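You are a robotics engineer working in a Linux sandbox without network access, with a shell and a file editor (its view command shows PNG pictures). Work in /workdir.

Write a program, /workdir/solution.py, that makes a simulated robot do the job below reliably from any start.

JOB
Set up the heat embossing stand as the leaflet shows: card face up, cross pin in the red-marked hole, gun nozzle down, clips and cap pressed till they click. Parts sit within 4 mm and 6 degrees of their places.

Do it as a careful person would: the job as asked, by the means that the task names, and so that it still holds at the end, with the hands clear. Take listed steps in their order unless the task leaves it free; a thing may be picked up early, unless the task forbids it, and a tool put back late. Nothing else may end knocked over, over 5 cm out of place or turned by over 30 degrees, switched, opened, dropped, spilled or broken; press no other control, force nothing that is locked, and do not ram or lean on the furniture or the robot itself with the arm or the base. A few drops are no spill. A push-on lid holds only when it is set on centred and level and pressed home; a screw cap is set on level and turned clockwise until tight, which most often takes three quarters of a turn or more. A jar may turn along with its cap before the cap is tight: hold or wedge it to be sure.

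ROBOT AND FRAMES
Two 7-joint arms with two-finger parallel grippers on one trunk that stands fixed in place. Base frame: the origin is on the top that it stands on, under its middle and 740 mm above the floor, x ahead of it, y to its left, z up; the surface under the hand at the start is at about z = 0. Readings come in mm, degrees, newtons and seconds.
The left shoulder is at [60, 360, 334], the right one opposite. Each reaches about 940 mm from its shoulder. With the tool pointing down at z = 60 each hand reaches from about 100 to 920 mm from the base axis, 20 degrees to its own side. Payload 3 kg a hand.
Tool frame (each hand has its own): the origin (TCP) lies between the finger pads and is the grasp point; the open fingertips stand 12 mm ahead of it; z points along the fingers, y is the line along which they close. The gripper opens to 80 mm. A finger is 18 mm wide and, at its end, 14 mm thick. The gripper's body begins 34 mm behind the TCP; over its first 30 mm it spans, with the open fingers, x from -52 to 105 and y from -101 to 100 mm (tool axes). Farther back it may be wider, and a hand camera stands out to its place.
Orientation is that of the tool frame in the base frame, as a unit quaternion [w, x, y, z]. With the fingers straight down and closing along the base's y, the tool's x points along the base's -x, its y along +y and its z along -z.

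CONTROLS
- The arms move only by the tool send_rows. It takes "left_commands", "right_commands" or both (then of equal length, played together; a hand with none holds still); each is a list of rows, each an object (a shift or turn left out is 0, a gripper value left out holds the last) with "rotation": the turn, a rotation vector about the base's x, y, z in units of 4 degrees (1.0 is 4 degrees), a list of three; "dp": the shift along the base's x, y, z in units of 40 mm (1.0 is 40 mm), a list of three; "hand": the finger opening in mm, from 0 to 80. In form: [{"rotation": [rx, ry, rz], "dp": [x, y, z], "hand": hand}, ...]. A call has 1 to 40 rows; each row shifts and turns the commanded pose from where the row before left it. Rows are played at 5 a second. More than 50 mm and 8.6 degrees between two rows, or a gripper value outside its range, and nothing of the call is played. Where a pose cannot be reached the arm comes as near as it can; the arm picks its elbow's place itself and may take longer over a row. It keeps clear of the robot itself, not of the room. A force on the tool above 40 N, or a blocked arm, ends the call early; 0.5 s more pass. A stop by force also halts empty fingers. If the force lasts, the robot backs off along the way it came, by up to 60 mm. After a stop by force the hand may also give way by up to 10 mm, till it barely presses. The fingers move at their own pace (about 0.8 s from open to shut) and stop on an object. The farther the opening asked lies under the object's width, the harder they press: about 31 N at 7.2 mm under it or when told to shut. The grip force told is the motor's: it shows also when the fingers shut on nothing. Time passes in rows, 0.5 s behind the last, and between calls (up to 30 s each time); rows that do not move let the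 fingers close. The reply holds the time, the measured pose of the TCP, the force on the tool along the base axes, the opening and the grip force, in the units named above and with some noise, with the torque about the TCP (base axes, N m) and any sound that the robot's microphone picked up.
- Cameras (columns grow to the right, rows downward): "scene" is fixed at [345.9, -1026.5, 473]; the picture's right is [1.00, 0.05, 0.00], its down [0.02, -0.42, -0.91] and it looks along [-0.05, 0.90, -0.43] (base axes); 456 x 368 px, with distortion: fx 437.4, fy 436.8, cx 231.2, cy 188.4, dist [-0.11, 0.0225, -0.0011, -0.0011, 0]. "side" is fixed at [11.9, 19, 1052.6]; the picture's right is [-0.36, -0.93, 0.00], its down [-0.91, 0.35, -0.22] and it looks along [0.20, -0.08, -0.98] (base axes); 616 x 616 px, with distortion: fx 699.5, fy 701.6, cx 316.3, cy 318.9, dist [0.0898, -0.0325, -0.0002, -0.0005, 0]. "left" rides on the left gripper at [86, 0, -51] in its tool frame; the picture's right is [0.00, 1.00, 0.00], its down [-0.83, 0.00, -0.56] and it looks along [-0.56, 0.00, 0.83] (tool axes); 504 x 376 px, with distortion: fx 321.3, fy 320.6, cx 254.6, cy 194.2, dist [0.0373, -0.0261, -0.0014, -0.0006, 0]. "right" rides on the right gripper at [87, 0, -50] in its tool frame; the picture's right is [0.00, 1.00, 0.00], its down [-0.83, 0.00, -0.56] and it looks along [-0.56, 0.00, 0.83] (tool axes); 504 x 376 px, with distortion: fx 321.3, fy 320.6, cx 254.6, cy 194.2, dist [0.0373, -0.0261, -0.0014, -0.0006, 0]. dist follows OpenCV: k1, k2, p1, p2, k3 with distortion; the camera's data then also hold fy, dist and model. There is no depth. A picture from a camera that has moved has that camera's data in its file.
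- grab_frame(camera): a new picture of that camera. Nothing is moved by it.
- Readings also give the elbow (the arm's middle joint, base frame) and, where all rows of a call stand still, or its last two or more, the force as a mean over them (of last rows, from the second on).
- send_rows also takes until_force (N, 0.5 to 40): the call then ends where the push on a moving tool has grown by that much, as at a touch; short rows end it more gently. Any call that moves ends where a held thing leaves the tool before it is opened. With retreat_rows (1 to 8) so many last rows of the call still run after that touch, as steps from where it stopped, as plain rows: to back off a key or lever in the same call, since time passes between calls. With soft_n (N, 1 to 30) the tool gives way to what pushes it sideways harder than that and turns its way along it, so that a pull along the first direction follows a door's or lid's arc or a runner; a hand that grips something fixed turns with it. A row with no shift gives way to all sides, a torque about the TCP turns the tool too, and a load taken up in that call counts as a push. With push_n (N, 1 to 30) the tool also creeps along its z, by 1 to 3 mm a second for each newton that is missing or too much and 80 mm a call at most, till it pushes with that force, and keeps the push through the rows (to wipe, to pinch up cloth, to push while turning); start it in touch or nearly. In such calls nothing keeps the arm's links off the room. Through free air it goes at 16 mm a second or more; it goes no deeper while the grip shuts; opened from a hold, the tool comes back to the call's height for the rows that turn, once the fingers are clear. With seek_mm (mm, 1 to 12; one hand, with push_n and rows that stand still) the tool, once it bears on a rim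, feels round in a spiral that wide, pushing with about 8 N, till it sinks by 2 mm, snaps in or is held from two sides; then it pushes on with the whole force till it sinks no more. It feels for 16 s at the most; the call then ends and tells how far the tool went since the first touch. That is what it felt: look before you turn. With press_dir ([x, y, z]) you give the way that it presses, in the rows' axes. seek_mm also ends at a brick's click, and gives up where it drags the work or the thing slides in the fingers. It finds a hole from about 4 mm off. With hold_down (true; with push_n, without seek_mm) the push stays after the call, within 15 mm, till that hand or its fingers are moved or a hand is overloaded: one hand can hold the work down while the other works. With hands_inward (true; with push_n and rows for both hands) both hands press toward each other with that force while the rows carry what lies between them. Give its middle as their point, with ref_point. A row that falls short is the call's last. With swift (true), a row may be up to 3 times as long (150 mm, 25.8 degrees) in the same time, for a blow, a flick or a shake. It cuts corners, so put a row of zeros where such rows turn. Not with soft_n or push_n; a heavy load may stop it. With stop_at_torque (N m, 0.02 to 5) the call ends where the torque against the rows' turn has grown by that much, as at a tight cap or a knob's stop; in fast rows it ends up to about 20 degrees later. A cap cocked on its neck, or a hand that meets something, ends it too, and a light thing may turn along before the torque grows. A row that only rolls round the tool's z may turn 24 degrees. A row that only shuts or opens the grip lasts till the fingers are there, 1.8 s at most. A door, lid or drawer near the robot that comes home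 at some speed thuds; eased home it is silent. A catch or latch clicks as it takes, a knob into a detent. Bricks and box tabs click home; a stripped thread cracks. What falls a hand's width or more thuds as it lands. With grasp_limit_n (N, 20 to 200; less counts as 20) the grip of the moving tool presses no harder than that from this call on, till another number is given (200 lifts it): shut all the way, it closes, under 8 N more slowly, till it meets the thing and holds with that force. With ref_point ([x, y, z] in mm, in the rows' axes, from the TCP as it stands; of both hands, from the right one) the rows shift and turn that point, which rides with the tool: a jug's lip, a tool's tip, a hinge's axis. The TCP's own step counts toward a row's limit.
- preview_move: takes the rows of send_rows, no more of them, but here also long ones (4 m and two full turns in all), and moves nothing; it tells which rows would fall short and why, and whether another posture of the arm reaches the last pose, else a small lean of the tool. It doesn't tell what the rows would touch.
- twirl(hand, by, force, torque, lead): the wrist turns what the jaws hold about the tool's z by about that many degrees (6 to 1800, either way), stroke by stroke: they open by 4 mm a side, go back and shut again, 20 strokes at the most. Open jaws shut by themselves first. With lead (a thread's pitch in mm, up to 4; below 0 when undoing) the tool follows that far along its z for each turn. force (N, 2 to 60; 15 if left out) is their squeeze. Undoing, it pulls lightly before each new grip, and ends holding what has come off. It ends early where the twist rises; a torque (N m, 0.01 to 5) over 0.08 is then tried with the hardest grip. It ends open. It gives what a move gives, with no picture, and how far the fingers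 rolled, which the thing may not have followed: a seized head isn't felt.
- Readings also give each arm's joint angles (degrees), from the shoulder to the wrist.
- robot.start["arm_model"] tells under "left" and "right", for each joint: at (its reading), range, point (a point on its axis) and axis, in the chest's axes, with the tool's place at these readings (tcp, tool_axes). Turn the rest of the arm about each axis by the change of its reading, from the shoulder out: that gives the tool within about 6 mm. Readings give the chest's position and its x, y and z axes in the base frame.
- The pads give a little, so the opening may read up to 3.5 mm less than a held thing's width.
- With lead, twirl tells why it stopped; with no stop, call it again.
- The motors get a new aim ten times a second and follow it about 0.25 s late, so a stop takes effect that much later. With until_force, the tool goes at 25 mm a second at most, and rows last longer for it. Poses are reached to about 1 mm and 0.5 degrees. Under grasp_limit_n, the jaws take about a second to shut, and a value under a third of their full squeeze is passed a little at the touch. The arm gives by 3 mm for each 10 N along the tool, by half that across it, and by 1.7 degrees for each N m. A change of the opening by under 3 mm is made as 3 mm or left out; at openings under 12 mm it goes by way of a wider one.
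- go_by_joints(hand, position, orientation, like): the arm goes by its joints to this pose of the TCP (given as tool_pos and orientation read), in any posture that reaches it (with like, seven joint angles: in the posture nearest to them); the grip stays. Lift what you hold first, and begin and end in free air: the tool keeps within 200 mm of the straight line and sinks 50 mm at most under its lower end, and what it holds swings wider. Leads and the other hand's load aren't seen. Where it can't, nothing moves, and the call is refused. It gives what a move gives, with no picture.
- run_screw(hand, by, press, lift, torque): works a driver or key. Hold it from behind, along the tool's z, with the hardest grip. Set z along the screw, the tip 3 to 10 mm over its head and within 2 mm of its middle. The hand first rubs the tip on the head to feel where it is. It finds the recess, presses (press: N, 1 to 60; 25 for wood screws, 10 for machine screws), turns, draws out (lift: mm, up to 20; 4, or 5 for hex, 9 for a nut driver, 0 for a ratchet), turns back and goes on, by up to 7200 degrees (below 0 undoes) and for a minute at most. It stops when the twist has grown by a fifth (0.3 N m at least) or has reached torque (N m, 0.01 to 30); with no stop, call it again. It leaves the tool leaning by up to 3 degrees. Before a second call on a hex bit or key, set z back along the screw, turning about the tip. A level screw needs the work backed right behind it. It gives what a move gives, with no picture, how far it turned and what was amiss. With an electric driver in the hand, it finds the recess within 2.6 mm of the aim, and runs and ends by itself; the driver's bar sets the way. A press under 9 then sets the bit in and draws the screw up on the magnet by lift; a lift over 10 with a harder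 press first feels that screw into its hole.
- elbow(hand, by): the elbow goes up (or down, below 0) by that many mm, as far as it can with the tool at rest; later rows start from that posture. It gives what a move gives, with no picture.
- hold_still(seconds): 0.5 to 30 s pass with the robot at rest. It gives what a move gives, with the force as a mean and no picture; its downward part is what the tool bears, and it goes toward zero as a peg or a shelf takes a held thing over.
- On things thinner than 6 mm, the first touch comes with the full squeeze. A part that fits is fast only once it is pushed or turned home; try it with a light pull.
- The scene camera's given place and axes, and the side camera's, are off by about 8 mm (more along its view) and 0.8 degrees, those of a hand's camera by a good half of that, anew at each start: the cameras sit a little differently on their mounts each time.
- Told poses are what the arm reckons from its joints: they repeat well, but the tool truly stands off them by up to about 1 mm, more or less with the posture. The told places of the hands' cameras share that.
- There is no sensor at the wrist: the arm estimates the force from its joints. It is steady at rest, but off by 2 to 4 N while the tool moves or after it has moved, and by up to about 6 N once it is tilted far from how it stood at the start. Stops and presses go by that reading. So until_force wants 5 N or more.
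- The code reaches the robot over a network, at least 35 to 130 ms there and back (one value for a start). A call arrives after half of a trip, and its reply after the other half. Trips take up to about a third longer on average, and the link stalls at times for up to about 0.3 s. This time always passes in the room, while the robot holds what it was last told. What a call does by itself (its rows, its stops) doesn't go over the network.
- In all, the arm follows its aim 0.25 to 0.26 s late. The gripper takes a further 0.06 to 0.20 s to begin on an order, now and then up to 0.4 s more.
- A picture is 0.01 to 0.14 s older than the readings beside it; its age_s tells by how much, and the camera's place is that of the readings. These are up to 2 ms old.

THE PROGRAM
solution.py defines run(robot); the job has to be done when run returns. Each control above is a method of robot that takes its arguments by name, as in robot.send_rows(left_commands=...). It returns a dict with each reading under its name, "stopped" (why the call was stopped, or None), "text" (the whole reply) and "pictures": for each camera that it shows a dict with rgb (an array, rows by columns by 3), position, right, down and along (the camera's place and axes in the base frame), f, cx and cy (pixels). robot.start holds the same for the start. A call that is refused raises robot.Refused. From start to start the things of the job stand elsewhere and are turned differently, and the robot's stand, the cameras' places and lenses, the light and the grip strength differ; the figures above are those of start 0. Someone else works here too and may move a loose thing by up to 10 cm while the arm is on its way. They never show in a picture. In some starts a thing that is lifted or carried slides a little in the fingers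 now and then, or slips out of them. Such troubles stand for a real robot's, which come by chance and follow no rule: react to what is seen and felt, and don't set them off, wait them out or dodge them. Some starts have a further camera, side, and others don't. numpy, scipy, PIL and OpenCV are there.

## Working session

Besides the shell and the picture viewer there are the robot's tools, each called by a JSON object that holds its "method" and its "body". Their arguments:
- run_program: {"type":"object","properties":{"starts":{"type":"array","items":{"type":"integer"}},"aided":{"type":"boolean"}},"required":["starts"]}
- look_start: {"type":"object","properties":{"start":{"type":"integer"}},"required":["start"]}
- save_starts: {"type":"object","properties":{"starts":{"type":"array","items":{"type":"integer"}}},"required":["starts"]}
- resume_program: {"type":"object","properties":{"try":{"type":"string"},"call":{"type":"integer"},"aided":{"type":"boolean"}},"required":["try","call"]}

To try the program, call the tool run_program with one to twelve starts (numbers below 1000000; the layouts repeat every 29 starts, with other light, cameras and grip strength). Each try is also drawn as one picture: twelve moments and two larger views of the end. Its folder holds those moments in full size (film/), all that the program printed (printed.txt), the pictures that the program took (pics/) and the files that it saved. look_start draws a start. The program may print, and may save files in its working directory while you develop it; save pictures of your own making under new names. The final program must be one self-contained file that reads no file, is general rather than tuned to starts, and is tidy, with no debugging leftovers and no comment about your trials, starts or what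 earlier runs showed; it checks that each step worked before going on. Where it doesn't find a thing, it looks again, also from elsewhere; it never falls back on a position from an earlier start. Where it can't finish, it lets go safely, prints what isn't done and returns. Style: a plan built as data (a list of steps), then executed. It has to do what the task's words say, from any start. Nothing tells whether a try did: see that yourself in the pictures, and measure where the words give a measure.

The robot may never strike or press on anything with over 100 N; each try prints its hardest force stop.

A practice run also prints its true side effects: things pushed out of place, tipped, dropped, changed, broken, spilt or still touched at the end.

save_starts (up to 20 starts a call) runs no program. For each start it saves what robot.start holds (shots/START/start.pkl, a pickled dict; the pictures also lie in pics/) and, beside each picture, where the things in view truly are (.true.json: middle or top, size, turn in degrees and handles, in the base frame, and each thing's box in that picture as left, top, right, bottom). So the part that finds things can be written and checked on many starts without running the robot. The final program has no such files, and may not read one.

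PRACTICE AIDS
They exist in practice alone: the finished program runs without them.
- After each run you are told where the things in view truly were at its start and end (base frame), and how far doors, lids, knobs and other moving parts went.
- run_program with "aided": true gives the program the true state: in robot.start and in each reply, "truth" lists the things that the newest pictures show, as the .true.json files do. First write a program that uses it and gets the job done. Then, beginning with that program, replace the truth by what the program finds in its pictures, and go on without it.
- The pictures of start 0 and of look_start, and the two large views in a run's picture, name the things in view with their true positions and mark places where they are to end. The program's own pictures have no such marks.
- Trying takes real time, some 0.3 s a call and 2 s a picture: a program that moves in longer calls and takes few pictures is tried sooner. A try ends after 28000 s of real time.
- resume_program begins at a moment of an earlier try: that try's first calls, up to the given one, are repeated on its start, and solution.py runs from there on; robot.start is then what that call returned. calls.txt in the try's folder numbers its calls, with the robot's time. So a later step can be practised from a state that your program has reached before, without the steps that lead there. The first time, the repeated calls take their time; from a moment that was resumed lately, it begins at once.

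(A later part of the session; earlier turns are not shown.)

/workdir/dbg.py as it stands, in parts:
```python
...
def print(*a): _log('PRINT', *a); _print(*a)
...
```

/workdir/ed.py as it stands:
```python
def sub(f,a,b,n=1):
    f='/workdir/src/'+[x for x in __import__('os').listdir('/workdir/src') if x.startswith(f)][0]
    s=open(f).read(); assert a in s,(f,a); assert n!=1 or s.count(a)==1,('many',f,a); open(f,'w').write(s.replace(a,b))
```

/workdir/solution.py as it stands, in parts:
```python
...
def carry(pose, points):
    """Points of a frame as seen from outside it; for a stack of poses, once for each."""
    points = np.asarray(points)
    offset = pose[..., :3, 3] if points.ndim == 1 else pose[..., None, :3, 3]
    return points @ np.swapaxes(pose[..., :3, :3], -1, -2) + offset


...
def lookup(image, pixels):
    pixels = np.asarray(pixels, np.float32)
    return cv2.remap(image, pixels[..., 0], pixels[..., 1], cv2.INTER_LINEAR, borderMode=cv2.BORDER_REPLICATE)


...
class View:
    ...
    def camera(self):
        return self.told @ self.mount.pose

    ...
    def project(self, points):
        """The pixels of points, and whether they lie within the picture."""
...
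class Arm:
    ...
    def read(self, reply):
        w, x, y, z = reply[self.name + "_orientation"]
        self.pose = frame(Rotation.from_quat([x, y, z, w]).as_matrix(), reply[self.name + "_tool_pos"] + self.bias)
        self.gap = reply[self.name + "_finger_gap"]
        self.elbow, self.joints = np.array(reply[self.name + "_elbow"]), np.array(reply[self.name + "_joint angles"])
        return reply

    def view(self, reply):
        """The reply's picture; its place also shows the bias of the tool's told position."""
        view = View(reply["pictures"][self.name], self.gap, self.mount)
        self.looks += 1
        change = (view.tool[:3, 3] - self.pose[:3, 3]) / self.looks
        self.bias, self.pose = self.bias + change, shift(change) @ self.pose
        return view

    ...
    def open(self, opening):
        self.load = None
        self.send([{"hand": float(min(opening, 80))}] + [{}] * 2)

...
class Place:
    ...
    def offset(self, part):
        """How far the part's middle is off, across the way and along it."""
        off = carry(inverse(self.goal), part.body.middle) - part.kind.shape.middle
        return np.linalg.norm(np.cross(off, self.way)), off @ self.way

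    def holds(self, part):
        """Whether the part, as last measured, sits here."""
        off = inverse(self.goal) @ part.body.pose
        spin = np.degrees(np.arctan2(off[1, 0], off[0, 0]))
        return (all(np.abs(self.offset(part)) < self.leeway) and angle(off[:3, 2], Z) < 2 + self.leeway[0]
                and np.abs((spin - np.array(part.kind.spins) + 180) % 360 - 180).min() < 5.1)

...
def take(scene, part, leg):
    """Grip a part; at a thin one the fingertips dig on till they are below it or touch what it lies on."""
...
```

```bash
cd /workdir && cat src/a_geometry.py; cat build.py
```

```text
"""Set up the heat embossing stand as its leaflet shows.

Every part is described by a few prisms. The hand cameras find it by its colour and measure it by
fitting the edges of those prisms; the same prisms serve to plan grips and paths that touch nothing
else. Lengths are in mm, angles in degrees, forces in N; poses are 4 x 4 matrices in the base frame.
"""
import itertools
from contextlib import suppress
from copy import copy
from dataclasses import dataclass, field, replace
from functools import cache, cached_property

import cv2
import numpy as np
from scipy.spatial.transform import Rotation

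X, Y, Z = np.eye(3)


class Trouble(Exception):
    """A step did not work; the text says what was seen or felt."""


# ---------------------------------------------------------------- poses

def unit(vectors):
    return vectors / np.maximum(np.linalg.norm(vectors, axis=-1, keepdims=True), 1e-9)


def dot(a, b):
    return (a * b).sum(-1)


def frame(rotation, position):
    pose = np.eye(4)
    pose[:3, :3], pose[:3, 3] = rotation, position
    return pose


def shift(vector):
    return frame(np.eye(3), vector)


def turn(vector, about=(0, 0, 0)):
    """The turn by a rotation vector about a point."""
    rotation = cv2.Rodrigues(np.radians(vector))[0]
    return frame(rotation, about - rotation @ about)


def inverse(pose):
    return frame(pose[:3, :3].T, -pose[:3, 3] @ pose[:3, :3])


def carry(pose, points):
    """Points of a frame as seen from outside it; for a stack of poses, once for each."""
    points = np.asarray(points)
    offset = pose[..., :3, 3] if points.ndim == 1 else pose[..., None, :3, 3]
    return points @ np.swapaxes(pose[..., :3, :3], -1, -2) + offset


def turn_between(start, end):
    return np.degrees(Rotation.from_matrix(end[:3, :3] @ start[:3, :3].T).as_rotvec())


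def angle(a, b):
    return np.degrees(np.arccos(np.clip(dot(a, b), -1, 1)))


def swing(a, b):
    """The shortest rotation vector that takes direction a to direction b."""
    return unit(np.cross(a, b) + 1e-7 * Y) * angle(a, b)


def distance(a, b):
    return np.linalg.norm(a - b, axis=-1)


def patch(x, y, z):
    return np.array(list(itertools.product(x, y, z)), float)


def near(a, b, length, degrees):
    return distance(a[:3, 3], b[:3, 3]) < length and np.linalg.norm(turn_between(a, b)) < degrees


# ---------------------------------------------------------------- shapes

@dataclass(eq=False)
class Prism:
    """A box (size along x, y) or a round body (diameter at foot, top) along its part's z."""
    round: bool
    size: tuple
    heights: tuple
    paint: str = None
    at: tuple = (0, 0)
    bore: float = 0
    bevel: float = 0
    edges: str = "top foot side"

    @cached_property
    def middle(self):
        return np.array([*self.at, np.mean(self.heights)])

    @cached_property
    def half(self):
        across = [max(self.size)] * 2 if self.round else self.size
        return np.array([*across, np.ptp(self.heights)]) / 2

    @cache
    def outline(self, share, step, bore=False):
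        """Points and outward normals round the prism at a share of its height."""
        z = self.heights[0] + share * np.ptp(self.heights)
        a, b = np.array((self.bore, self.bore) if bore else self.size) / 2
        if self.round:
            radius = a + share * (b - a)
            turns = np.linspace(0, 2 * np.pi, max(10, int(6.3 * radius / step)), endpoint=False)
            normals = np.c_[np.cos(turns), np.sin(turns), 0 * turns]
            points = radius * normals
        else:
            points, normals = [], []
            for normal, along, out, half in ((X, Y, a, b), (Y, X, b, a)):
                count = int(2 * half / step) + 1
                run = (np.arange(count)[:, None] - (count - 1) / 2) * 2 * half / (count + 0.4)
                for sign in (1, -1):
                    points.append(sign * out * normal + run * along)
                    normals.append(np.tile(sign * normal, (count, 1)))
            points, normals = np.vstack(points), np.vstack(normals)
        return points + [*self.at, z], -normals if bore else normals

    @cached_property
    def corners(self):
        return self.middle + self.half * list(itertools.product((1, -1), repeat=3))

    def skin(self, step):
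        """Points all over the surface."""
        shares = np.linspace(0, 1, int(2 * self.half[2] / step) + 2)
        points = [self.outline(share, step)[0] for share in shares]
        inner = self.bore / 2 / self.half[0]
        count = int((1 - inner) * min(self.half[:2]) / step) + 1
        for share, scale in itertools.product((0, 1), (np.arange(count) + 0.5) / count):
            scale = inner + (1 - inner) * scale
            rim = self.outline(share, step / scale)[0]
            points.append(self.middle + (rim - self.middle) * [scale, scale, 1])
        return np.vstack(points)

    def contour(self, eye, step):
        """Points and tangents of the edges that may show, and whether each is an outline."""
        found = []
        for name, share, up in (("top", 1, Z), ("foot", 0, -Z)):
            for bore in {False, self.bore > 0} if name in self.edges else ():
                points, normals = self.outline(share, step, bore)
                tangents, rays = np.cross(normals, up), eye - points
                outer = (dot(normals, rays) > 0) != (rays @ up > 0)
                if self.bevel and not bore:
                    bulge = unit(np.cross(tangents, rays))
                    bulge *= np.sign(dot(bulge, normals + up))[:, None]
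                    bulge = np.where(outer[:, None], bulge, unit(normals + up))
                    points = points + self.bevel * (bulge - normals - up)
                keep = outer | (self.bevel < 1.2) | bore
                found.append((points[keep], tangents[keep], outer[keep]))
        if "side" in self.edges:
            height = 2 * self.half[2]
            count = int(height / step) + 1
            shares = 0.5 + ((np.arange(count)[:, None] + 0.5) / count - 0.5) * (0.9 - 2 * self.bevel / height)
            axis = np.array([*self.at, self.heights[0]]) + shares * height * Z
            eye = eye - [*self.at, self.heights[0]]
            if self.round:
                foot, slope = self.size[0] / 2, (self.size[1] - self.size[0]) / 2 / height
                share = (foot + slope * eye[2]) / max(np.hypot(*eye[:2]), 1e-6)
                for sign in (1, -1) if abs(share) < 0.99 else ():
                    heading = np.arctan2(eye[1], eye[0]) + sign * np.arccos(share)
                    out = np.array([np.cos(heading), np.sin(heading), 0])
                    found.append((axis + (foot + slope * height * shares) * out,
                                  np.tile(unit(Z + slope * out), (count, 1)), np.full(count, True)))
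            else:
                for signs in itertools.product((1, -1), repeat=2):
                    facing = eye[:2] * signs > self.half[:2]
                    found.append((axis + [*(self.half[:2] * signs), 0], np.tile(Z, (count, 1)),
                                  np.full(count, facing[0] != facing[1])))
        return found

    def crossing(self, starts, rays, half):
        """Where rays enter and leave an endless prism of this kind and half size."""
        if self.round:
            a, b = dot(rays, rays), dot(starts, rays)
            root = np.sqrt(np.maximum(b * b - a * (dot(starts, starts) - half[0] ** 2), 0))
            return (-b - root) / a, (-b + root) / a
        low, high = (-half - starts) / rays, (half - starts) / rays
        return np.minimum(low, high).max(1), np.maximum(low, high).min(1)

    def hides(self, points, eye, grow):
        """Which of the points the prism, grown by so much, hides from the eye."""
        starts, rays = points - self.middle, eye - points + 1e-7
        half = self.half + grow - 0.35 * self.bevel
        if self.round:
            half[:2] -= np.ptp(self.size) / 2
        low, high = (-half[2] - starts[:, 2]) / rays[:, 2], (half[2] - starts[:, 2]) / rays[:, 2]
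        enter, leave = self.crossing(starts[:, :2], rays[:, :2], half[:2])
        enter = np.maximum(np.maximum(enter, np.minimum(low, high)), 0)
        leave = np.minimum(np.minimum(leave, np.maximum(low, high)), 1)
        hidden = leave > enter
        if self.bore:
            low, high = self.crossing(starts[:, :2], rays[:, :2], np.full(2, self.bore / 2 - grow))
            hidden &= (low > enter) | (high < leave)
        return hidden

    def gap(self, points):
        """The distance of points from the prism, below zero within it."""
        over = np.abs(points - self.middle)
        if self.round:
            over = np.c_[np.hypot(over[:, 0], over[:, 1]), over[:, 2]] - self.half[1:]
        else:
            over = over - self.half
        return np.linalg.norm(np.maximum(over, 0), axis=1) + np.minimum(over.max(1), 0)


def box(length, width, low, high, paint=None, **more):
    return Prism(False, (length, width), (low, high), paint, **more)


def tube(diameter, low, high, paint=None, top=None, **more):
    return Prism(True, (diameter, top or diameter), (low, high), paint, **more)


def hexagon(middle, radius):
    """Points and tangents along the sides of a flat hexagon, in the form of a contour."""
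    normals = np.repeat([turn(heading * Z)[:3, 1] for heading in range(0, 360, 60)], 4, 0)
    tangents = np.cross(normals, Z)
    shares = np.tile([-0.36, -0.12, 0.12, 0.36], 6)[:, None]
    return middle + radius * (normals + shares * tangents), tangents, np.full(len(normals), False)


@dataclass(eq=False)
class Shape:
    """Prisms, and the edges of what is printed on them."""
    prisms: list
    marks: tuple = ()

    @cached_property
    def bounds(self):
        return (np.min([p.middle - p.half for p in self.prisms], 0),
                np.max([p.middle + p.half for p in self.prisms], 0))

    @cached_property
    def middle(self):
        return np.mean(self.bounds, 0)

    @cached_property
    def radius(self):
        return distance(*self.bounds) / 2

    @cached_property
    def step(self):
        return 1.5 + self.radius / 25

    @cached_property
    def skin(self):
        """Points on the surface and the paint at each."""
        skins = [(prism.skin(2 * self.step), prism.paint) for prism in self.prisms]
        return (np.vstack([points for points, _ in skins]),
                np.concatenate([[paint or ""] * len(points) for points, paint in skins]))

    def contour(self, eye):
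        found = [edge for prism in self.prisms for edge in prism.contour(eye, self.step)]
        return [np.concatenate(column) for column in zip(*found, *self.marks)]

    def hides(self, points, eye, grow):
        return np.any([prism.hides(points, eye, grow) for prism in self.prisms], 0)

    def gap(self, points):
        return np.min([prism.gap(points) for prism in self.prisms], 0)


@dataclass(eq=False)
class Body:
    """A shape at a pose."""
    shape: Shape
    pose: np.ndarray

    @cached_property
    def middle(self):
        return carry(self.pose, self.shape.middle)

    @cached_property
    def half(self):
        """How far the body may reach from its middle along each axis."""
        return np.abs(self.pose[:3, :3]) @ np.ptp(self.shape.bounds, axis=0) / 2

    @cached_property
    def points(self):
        return carry(self.pose, self.shape.skin[0])

    def moved(self, motion):
        return Body(self.shape, motion @ self.pose)

    def hides(self, points, eye, grow):
        back = inverse(self.pose)
        return self.shape.hides(carry(back, points), carry(back, eye), grow)

    def gap(self, points):
        """The distance of points from the body, below zero within it."""
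        return self.shape.gap(carry(inverse(self.pose), points))

    def close(self, points, reach):
        """The indices of the points that may lie within reach of the body."""
        middle, half = self.middle, self.half + reach
        found = np.flatnonzero(points[:, 2] < middle[2] + half[2])
        for axis in (1, 0):
            found = found[np.abs(points[found, axis] - middle[axis]) < half[axis]]
        return found


import sys,glob
s=''.join(open(f).read() for f in sorted(glob.glob('/workdir/src/*.py')))
if 'final' not in sys.argv: s+=open('/workdir/dbg.py').read()+f'ONLY = {sys.argv[1:]}\n'
compile(s,'s','exec'); open('/workdir/solution.py','w').write(s); print(len(s.split('\n')),'lines')
```

```bash
cd /workdir && cat src/c_vision.py; awk 'length>120{print FILENAME": "FNR": "length}' src/*.py
```

```text
# ---------------------------------------------------------------- pictures

PAINTS = {"purple": (94, 78, 98), "wood": (136, 117, 88), "black": (49, 46, 47), "slate": (63, 63, 64),
          "steel": (112, 104, 106), "silver": (123, 120, 124), "white": (150, 144, 141),
          "red": (122, 45, 40), "copper": (135, 78, 60), "orange": (145, 88, 48),
          "gold": (150, 118, 62), "teal": (60, 112, 117)}
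WARM = ("gold", "copper", "red")


def hues(colours):
    """Two opponent hues and the brightness, all as logarithms."""
    red, green, blue = np.moveaxis(np.log(np.asarray(colours, np.float32) + 8), -1, 0)
    return np.stack([red - green, green - blue, (red + green + blue) / 3], -1)


def likeness(tones, paint):
    """How much tones look like a paint, from 0 to 1; the warm paints must also beat their rivals."""
    def match(name):
        tone = hues(PAINTS[name])
        spread = np.float32([0.09 + 0.16 * np.hypot(*tone[:2])] * 2 + [0.45])
        return 1 / (1 + np.square(np.square((tones - tone) / spread).sum(-1) / 2))

    if paint in WARM:
        return match(paint) ** 2 / np.max([match(name) for name in (*WARM, "wood")], 0)
    return match(paint)


def lookup(image, pixels):
    pixels = np.asarray(pixels, np.float32)
    return cv2.remap(image, pixels[..., 0], pixels[..., 1], cv2.INTER_LINEAR, borderMode=cv2.BORDER_REPLICATE)


def light_on_ground(tones, cast, width):
    """How the light would have shifted each tone if it were that of the board or the table, and where it is."""
    purple, wood = hues(PAINTS["purple"]), hues(PAINTS["wood"])
    on_board, on_table = (distance(tones[..., :2] - cast[:2], paint[:2]) < width for paint in (purple, wood))
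    return tones - np.where(on_board[..., None], purple, wood), on_board | on_table


@dataclass(eq=False)
class Mount:
    """How a hand camera truly sits, in the frame that it is told to have, and its colour cast."""
    pose: np.ndarray = field(default_factory=lambda: np.eye(4))
    cast: np.ndarray = field(default_factory=lambda: np.zeros(3))


class View:
    """One picture of a hand camera."""

    def __init__(self, picture, gap, mount):
        self.image = picture["rgb"].astype(np.float32)
        axes = np.transpose([picture["right"], picture["down"], picture["along"]])
        self.told = frame(Rotation.from_matrix(axes).as_matrix(), picture["position"])
        self.focal = np.array([picture["f"], picture.get("fy", picture["f"])])
        self.centre = np.array([picture["cx"], picture["cy"]])
        self.lens = picture.get("dist", [0] * 5)
        self.tool, self.gap, self.mount = self.told @ inverse(CAMERA), gap, mount
        self.fingers = Body(fingers(gap + 3.5), self.tool)

    @property
    def camera(self):
        return self.told @ self.mount.pose

    @property
    def eye(self):
        return self.camera[:3, 3]

    def scale(self, point):
        """Pixels for each mm at a point."""
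        return self.focal[0] / max(distance(self.eye, point), 80)

    def project(self, points):
        """The pixels of points, and whether they lie within the picture."""
        x, y, depth = np.moveaxis(carry(inverse(self.camera), points), -1, 0)
        x, y = x / np.maximum(depth, 1), y / np.maximum(depth, 1)
        k1, k2, p1, p2, k3 = self.lens
        square = np.minimum(x * x + y * y, 1.5)
        scale = 1 + square * (k1 + square * (k2 + square * k3))
        pixels = np.stack([x * scale + 2 * p1 * x * y + p2 * (square + 2 * x * x),
                           y * scale + 2 * p2 * x * y + p1 * (square + 2 * y * y)], -1) * self.focal + self.centre
        size = np.array(self.image.shape[1::-1])
        return pixels, (depth > 25) & (square < 1.5) & ((pixels > 3) & (pixels < size - 4)).all(-1)

    def sees(self, points, body=None, others=()):
        """Which points are in the picture and hidden neither by their own body nor by others."""
        eye = self.eye
        seen = self.project(points)[1]
        if not seen.any():
            return seen
        seen &= ~self.fingers.hides(points, eye, 1.0)
        if body:
            seen &= ~body.hides(points, eye, -0.2)
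        shares = np.linspace(0, 1, 25)[:, None]
        lows, highs = (end + shares * (eye - end) for end in (points.min(0), points.max(0)))
        lows, highs = np.minimum(lows[:-1], lows[1:]), np.maximum(highs[:-1], highs[1:])
        for other in others:
            if ((lows < other.middle + other.half) & (highs > other.middle - other.half)).all(1).any():
                seen &= ~other.hides(points, eye, -0.1)
        return seen

    @cached_property
    def tones(self):
        """The hues of the picture, freed of the light that falls on the board and the table."""
        tones = hues(cv2.GaussianBlur(self.image, (0, 0), 0.8))
        light, ground = light_on_ground(tones, self.mount.cast, 0.11)
        cast = np.median(light[ground], 0) if ground.mean() > 0.03 else self.mount.cast
        ground &= tones[..., 2] > cast[2] + hues(PAINTS["purple"])[2] - 0.6
        small = cv2.resize(np.dstack([light - cast, np.ones(ground.shape)]) * ground[..., None], None,
                           fx=0.125, fy=0.125, interpolation=cv2.INTER_AREA)
        small = cv2.resize(cv2.GaussianBlur(small, (0, 0), 3), ground.shape[::-1])
        return (tones - cast - small[..., :3] / (small[..., 3:] + 0.03)).astype(np.float32)

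    def trace(self, points, tangents):
        """Pixels of edge points, their normals there, and pixels moved for each mm that a point moves."""
        pixels = self.project(points)[0]
        normals = unit(self.project(points + 0.1 * tangents)[0] - pixels)[:, ::-1] * [1, -1]
        across = unit(np.cross(tangents, points - self.eye))
        return pixels, normals, across * dot(self.project(points + 0.1 * across)[0] - pixels, normals)[:, None] * 10

    def edges(self, body, others=()):
        """The points and tangents of the body's edges that show here, and what each counts."""
        points, tangents, outer = body.shape.contour(carry(inverse(body.pose), self.eye))
        points, tangents = carry(body.pose, points), tangents @ body.pose[:3, :3].T
        seen = self.sees(points, body, others)
        return points[seen], tangents[seen], np.where(outer, 1, 0.5)[seen]

    def search(self, pixels, normals, reach):
        """How far along its normal the best edge lies from each pixel, and how clear it is."""
        steps = np.arange(-reach - 2, reach + 2.01, 0.5)
        line = pixels[:, None] + steps[:, None] * normals[:, None]
        along = normals[:, None, ::-1] * [1, -1]
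        profile = sum(lookup(self.image, line + side * along) for side in (-1.2, 0, 1.2)) / 3
        window = (profile[:, 2:] + profile[:, 1:-1] + profile[:, :-2]) / 3
        contrast, steps = distance(window[:, 4:], window[:, :-4]), steps[4:-4]
        peaks = (contrast[:, 1:-1] >= contrast[:, 2:]) & (contrast[:, 1:-1] >= contrast[:, :-2])
        clearness = contrast[:, 1:-1] / np.sqrt(profile[:, 4:-4].mean(-1) + 10)
        index = np.argmax(peaks * np.tanh(clearness / 3) * np.exp(-np.square(steps / reach)), 1)
        rows = np.arange(len(index))
        before, peak, after = (contrast[rows, index + k] for k in range(3))
        vertex = np.clip((before - after) / np.minimum(before - 2 * peak + after, -1e-6), -1, 1) / 4
        return steps[index] + vertex, peaks[rows, index] * np.clip((clearness[rows, index] - 0.5) / 1.5, 0, 1)


# ---------------------------------------------------------------- fitting edges

MODEL_ERROR = 0.35


def levers(points, slopes, pivot):
    """Pixels that edge points move for each mm of shift and each degree of turn about a pivot."""
    return np.c_[slopes, np.radians(np.cross(points - pivot, slopes))]


def solve(rows, offsets, weights, prior, done, scale):
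    """The robust least-squares step; prior holds the inverse spreads, done the way gone so far."""
    step = np.zeros(rows.shape[1])
    stiffness = prior.T @ prior
    for widen in (3, 2, 1.4, 1, 1):
        weighted = rows.T * weights / (1 + np.square((offsets - rows @ step) / (scale * widen)))
        step = np.linalg.solve(weighted @ rows + stiffness, weighted @ offsets - stiffness @ done)
    return step


def fit(body, views, spread, others=(), reach=6, axes=np.eye(3), pivot=None):
    """Move a body onto the edges in the views; spread says how far it may shift and turn."""
    pivot = body.middle if pivot is None else pivot
    prior = np.kron(np.eye(2), axes.T) * (2 / np.array(spread, float))[:, None]
    done = np.zeros(6)
    for span in (reach, reach, reach / 2, 0.7, 0.3):
        columns = []
        for view in views:
            points, tangents, counts = view.edges(body, others)
            if len(points):
                scale = view.scale(body.middle)
                spots, normals, slopes = view.trace(points, tangents)
                offsets, clear = view.search(spots, normals, round(1.6 + span * scale))
                noise = np.hypot(0.95, MODEL_ERROR * scale)
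                columns.append((levers(points, slopes, pivot) / noise, offsets / noise, clear * counts))
        if not columns:
            break
        step = solve(*map(np.concatenate, zip(*columns)), prior, done, 0.5 + span / 5)
        body = body.moved(shift(step[:3]) @ turn(step[3:], pivot))
        pivot, done = pivot + step[:3], done + step
    return body


def paint_share(view, points, paints):
    """How well each point shows its paint."""
    tones, shares = lookup(view.tones, view.project(points)[0][None])[0], np.zeros(len(points))
    for paint in set(paints):
        shares[paints == paint] = likeness(tones[paints == paint], paint)
    return shares


def edge_matches(body, view, others):
    """The pixels of the body's edge points, what each counts, and how well the view shows an edge there."""
    points, tangents, counts = view.edges(body, others)
    pixels, normals, _ = view.trace(points, tangents)
    if not len(points):
        return pixels, counts, counts
    noise = 1.2 * np.hypot(0.95, MODEL_ERROR * view.scale(body.middle))
    offsets, clear = view.search(pixels, normals, round(noise + 1))
    return pixels, counts, clear * np.exp(-np.square(offsets / noise))


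def agreement(body, views, others=(), doubt=4):
    """How well the views bear out the body's edges and paints, from 0 to 1; doubt is a count of unmatched points."""
    edges = expected = 0
    shares, shown = np.zeros((2, len(body.points)))
    skin, paints = body.points, body.shape.skin[1]
    for view in views:
        _, counts, matches = edge_matches(body, view, others)
        edges, expected = edges + counts @ matches, expected + counts.sum()
        seen = view.sees(skin, body, others) & (paints != "")
        if seen.any():
            shares[seen] += paint_share(view, skin[seen], paints[seen])
            shown += seen
    worst = min((shares[paints == paint].sum() + 1.5) / (shown[paints == paint].sum() + 5) for paint in set(paints))
    return edges / (expected + doubt) * min(1, worst / 0.3) ** 0.5


# ---------------------------------------------------------------- calibrating the hand cameras

def find_cast(views):
    """Measure a camera's colour cast on the board and the table in its views."""
    mount, tones = views[0].mount, hues(np.vstack([cv2.blur(view.image, (3, 3))[::4, ::4] for view in views]))
    for width in (0.2, 0.15, 0.11):
        light, ground = light_on_ground(tones, mount.cast, width)
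        if ground.any():
            mount.cast = np.median(light[ground], 0)


def pad_edges(gap):
    """Edges of the dark finger pads in the tool frame: points, tangents, and directions into the pad."""
    run = np.linspace(0, 1, 8)[:, None]
    found = []
    for side in (1, -1):
        corner = (PAD_CORNER + gap / 2 * Y) * [1, side, 1]
        found += [(corner - (1 + 6 * run) * side * Y, side * Y, -Z), (corner - (1 + 8 * run) * Z, Z, -side * Y)]
    return [np.vstack([np.broadcast_to(edge[k], (8, 3)) for edge in found]) for k in range(3)]


def finger_view(views):
    """A view in which the fingers stay and their changing background is averaged away."""
    view = View.__new__(View)
    view.__dict__.update(views[0].__dict__)
    view.image = np.median([each.image for each in views], 0).astype(np.float32)
    return view


def find_fingers(view):
    """Shift the camera's mount till the pads lie where the picture shows them."""
    points, _, inward = pad_edges(view.gap)
    brightness = np.log(cv2.GaussianBlur(view.image.mean(-1), (0, 0), 1.2) + 10)
    for step, count in ((1, 20), (0.25, 6)):
        shifts = step * np.array(list(itertools.product(range(-count, count + 1), repeat=3)))
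        score = 0
        for point, into in zip(points, inward):
            outside, inside = (lookup(brightness, view.project(
                carry(view.tool, point + side * step * into) - shifts @ view.camera[:3, :3].T)[0].reshape(-1, 2 * count + 1, 2))
                for side in (-1, 1))
            score = score + np.minimum(outside - inside, 0.8).ravel()
        view.mount.pose = view.mount.pose @ shift(shifts[np.argmax(score)])


def calibrate(base, views):
    """Fit the base and the mounts of the cameras together; the finger pads anchor each mount."""
    mounts = list({view.mount: None for view in views})
    pads = [finger_view([view for view in views if view.mount is mount]) for mount in mounts]
    prior = np.diag([0.01, 0.01, 0.01, 50, 50, 0.01] + ([0.1] * 3 + [2] * 3) * len(mounts))
    done = np.zeros(len(prior))
    for pixels in (10, 7, 5, 3, 2, 2):
        columns = []
        for view in views + pads:
            if view in pads:
                points, tangents, _ = pad_edges(view.gap)
                points, tangents, counts = carry(view.tool, points), tangents @ view.tool[:3, :3].T, 20
            else:
                points, tangents, counts = view.edges(base)
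            if len(points):
                spots, normals, slopes = view.trace(points, tangents)
                offsets, clear = view.search(spots, normals, min(pixels, 3) if view in pads else pixels)
                rows = np.zeros((len(points), len(mounts) + 1, 6))
                rows[:, 0] = levers(points, slopes, base.middle) * (view not in pads)
                rows[:, 1 + mounts.index(view.mount)] = -levers(points, slopes, view.eye) @ np.kron(
                    np.eye(2), view.camera[:3, :3])
                columns.append((rows.reshape(len(points), -1), offsets, clear * counts))
        step = solve(*map(np.concatenate, zip(*columns)), prior, done, 0.2 + pixels / 6)
        done += step
        base = base.moved(shift(step[:3]) @ turn(step[3:6], base.middle))
        for mount, change in zip(mounts, step[6:].reshape(-1, 6)):
            mount.pose = mount.pose @ shift(change[:3]) @ turn(change[3:])
    return base


src/c_vision.py: 260: 128
src/d_finding.py: 71: 126
src/h_skills.py: 122: 122
```

```bash
cd /workdir && cp -r src src_052 && python3 - <<'E'
from ed import sub
sub('c','''            outside, inside = (lookup(brightness, view.project(
                carry(view.tool, point + side * step * into) - shifts @ view.camera[:3, :3].T)[0].reshape(-1, 2 * count + 1, 2))
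                for side in (-1, 1))
''','''            spots = carry(view.tool, point + step * into * [[-1], [1]])[:, None] - shifts @ view.camera[:3, :3].T
            outside, inside = (lookup(brightness, pixels.reshape(-1, 2 * count + 1, 2))
                               for pixels in view.project(spots)[0])
''')
sub('d','''    return {paint: np.float32((shown == paint) / inside.sum() - 0.6 * (shown == paint).sum() / inside.sum() * rim / rim.sum())
            for paint in set(shown[inside]) - {None}}
''','''    return {paint: np.float32(((shown == paint) - 0.6 * (shown == paint).sum() * rim / rim.sum()) / inside.sum())
            for paint in set(shown[inside]) - {None}}
''')
sub('h','''NUDGES = np.array([(0, 0), (0, 0), (0, 1), (0, -1), (1, 0), (-1, 0), (0, 2), (0, -2), (1, 1), (-1, -1), (1, -1), (-1, 1)])
''','''NUDGES = np.array([(0, 0), (0, 0), (0, 1), (0, -1), (1, 0), (-1, 0), (0, 2), (0, -2),
                   (1, 1), (-1, -1), (1, -1), (-1, 1)])
''')
sub('g','''    def holds(self, part):
        """Whether the part, as last measured, sits here."""
''','''    def holds(self, part, grace=0):
        """Whether the part, as last measured, sits here; the grace widens the leeway."""
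''')
sub('g','''all(np.abs(self.offset(part)) < self.leeway) and''','''all(np.abs(self.offset(part)) - grace < self.leeway) and''')
sub('h','''            if part.lost or not part.place.holds(part):
''','''            if part.lost or not part.place.holds(part, grace=0.8):
''')
E
tail -c 200 src/h_skills.py | cat -A | tail -4; tail -c 100 src/i_plan.py | cat -A | tail -3; python3 build.py final; python3 -m pyflakes solution.py 2>&1 | head; awk 'length>120{print FILENAME": "FNR": "length}' solution.py; grep -n -B3 "^# -----" solution.py | grep -v "^--" | awk -F'[-:]' '{print}' | head -70
```

```text
            arm.press(place.direction, step)$
    part.clicked = arm.clicks > clicks$
    arm.follow(line(arm.pose, backed(tool, STAND_OFF), 10), 50)$
    check(scene, part, place, arm.look())$
park(scene, arm)$
        except Trouble as trouble:$
            print(f"Not parked, as {trouble}.")$
2117 lines
python3.13: No module named pyflakes
21-    """A step did not work; the text says what was seen or felt."""
22-
23-
24:# ---------------------------------------------------------------- poses
83-    return distance(a[:3, 3], b[:3, 3]) < length and np.linalg.norm(turn_between(a, b)) < degrees
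84-
85-
86:# ---------------------------------------------------------------- shapes
310-        return found
311-
312-
313:# ---------------------------------------------------------------- the kit
357-RAILS = Shape([box(150, 56, 0, 7, at=(115, 0))])
358-RIBS = Shape([box(46, 72, 0, 6)])
359-
360:# ---------------------------------------------------------------- how the parts are gripped
463-        across(28, on_axis(10, 13), both_ways(*range(0, 70, 4)), (6, 9))
464-        + across(28, on_axis(5), both_ways(*range(70, 181, 10)), (3, 7)), ROUND, (90, 180), (30,))}
465-
466:# ---------------------------------------------------------------- the robot and its room
500-    return (np.vstack([tips, palm, wrist]),
501-            np.r_[np.interp(tips[:, 2], (-20, FINGERTIP), (3, 1)), [6] * len(palm), [12] * len(wrist)])
502-
503:# ---------------------------------------------------------------- pictures
643-        return steps[index] + vertex, peaks[rows, index] * np.clip((clearness[rows, index] - 0.5) / 1.5, 0, 1)
644-
645-
646:# ---------------------------------------------------------------- fitting edges
721-    return edges / (expected + doubt) * min(1, worst / 0.3) ** 0.5
722-
723-
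724:# ---------------------------------------------------------------- calibrating the hand cameras
795-    return base
796-
797-
798:# ---------------------------------------------------------------- finding things
1009-            found.append(judged(*measure_widely(body, leans, views, floors, others)))
1010-    return best(found)
1011-
1012:# ---------------------------------------------------------------- moving an arm
1232-        return shift(point - carry(tool @ CAMERA, length * Z)) @ tool
1233-
1234-
1235:# ---------------------------------------------------------------- what is known of the worktop
1431-        return agreement(part.body, [view], self.others(part))
1432-
1433-
1434:# ---------------------------------------------------------------- planning grips and paths
1654-                break
1655-
1656-
1657:# ---------------------------------------------------------------- getting about and looking
1773-        raise Trouble(f"the {part.name} was not found")
1774-
1775-
1776:# ---------------------------------------------------------------- taking and placing
2005-    part.clicked = arm.clicks > clicks
2006-    arm.follow(line(arm.pose, backed(tool, STAND_OFF), 10), 50)
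2007-    check(scene, part, place, arm.look())
2008:# ---------------------------------------------------------------- the job
```

```bash
cd /workdir && cat > build.py <<'E'
import sys,glob
s='\n\n\n'.join(open(f).read().strip() for f in sorted(glob.glob('/workdir/src/*.py')))+'\n'
if 'final' not in sys.argv: s+=open('/workdir/dbg.py').read()+f'ONLY = {sys.argv[1:]}\n'
compile(s,'s','exec'); open('/workdir/solution.py','w').write(s); print(len(s.split('\n')),'lines')
E
cat > lint.py <<'E'
import ast,re,collections
s=open('/workdir/solution.py').read(); t=ast.parse(s)
words=collections.Counter(n.id if isinstance(n,ast.Name) else n.attr for n in ast.walk(t) if isinstance(n,(ast.Name,ast.Attribute)) and isinstance(n.ctx,ast.Load))
for n in ast.walk(t):
    names=[]
    if isinstance(n,(ast.FunctionDef,ast.ClassDef)): names=[n.name]
    elif isinstance(n,ast.alias): names=[n.asname or n.name]
    elif isinstance(n,ast.Name) and isinstance(n.ctx,ast.Store): names=[n.id]
    elif isinstance(n,ast.Attribute) and isinstance(n.ctx,ast.Store): names=[n.attr]
    for k in names:
        if not words[k] and k not in('_','run','__init__'): print('unused',k,n.lineno)
    if isinstance(n,ast.FunctionDef):
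        loads={m.id for m in ast.walk(n) if isinstance(m,ast.Name) and isinstance(m.ctx,ast.Load)}
        for a in n.args.args:
            if a.arg not in loads and a.arg!='self': print('unused arg',n.name,a.arg)
        for m in ast.walk(n):
            if isinstance(m,ast.Name) and isinstance(m.ctx,ast.Store) and m.id not in loads and m.id!='_': print('unused local',n.name,m.id)
for i,l in enumerate(s.split('\n')):
    if len(l)>120: print('long',i+1)
E
python3 build.py final; python3 lint.py; export OMP_NUM_THREADS=1 OPENBLAS_NUM_THREADS=1; python3 build.py; python3 sv.py '052_start14[56]'; python3 build.py final
```

```text
2121 lines
unused local stances cost
unused local stances cost
unused local stances cost
unused arg take scene
2238 lines
052_start145 44s board[-0.9  1.6 -0. ] leaflet[2. 1. 0.]
052_start146 43s board[ 1.6  0.8 -0. ] leaflet[5. 1. 0.]
2121 lines
```

```bash
cd /workdir && python3 - <<'E'
from ed import sub
sub('h','def take(scene, part, leg):','def take(part, leg):')
sub('h','        take(scene, part, leg)','        take(part, leg)')
E
grep -n "take(" src/*.py dbg.py; python3 build.py final; python3 lint.py; cp solution.py final_053.py; cat fin.py
```

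```text
src/h_skills.py:194:def take(part, leg):
src/h_skills.py:306:        take(part, leg)
2121 lines
unused local stances cost
unused local stances cost
unused local stances cost
import sys,glob,pickle,numpy as np
"fin.py run...: last true places relative to the base (aided runs)"
np.set_printoptions(precision=1,suppress=True,linewidth=220)
G={'white tile':(-28,35,27),'powdered card':(-28,35,32.5),'square column':(46,35,102),'cross pin':(46,30,110),'column cap':(43,35,181),'heat gun':(-33,35,175)}
for run in sys.argv[1:]:
  for d in sorted(glob.glob(f'runs/{run}_start*'),key=lambda d:int(d.split('start')[1])):
    try: T=pickle.load(open(d+'/rec.pkl','rb'))['rec'][-1]['truth']
    except Exception: continue
    if not T: continue
    b=np.array([t for t in T if t['name']=='stand base'][0]['centre'])*[1,1,0]
    print(d[5:].ljust(12),*[f"{k.split()[-1]}{np.array(t['centre'])-b-G[k]}" for k in G for t in T if k in t['name']])
```

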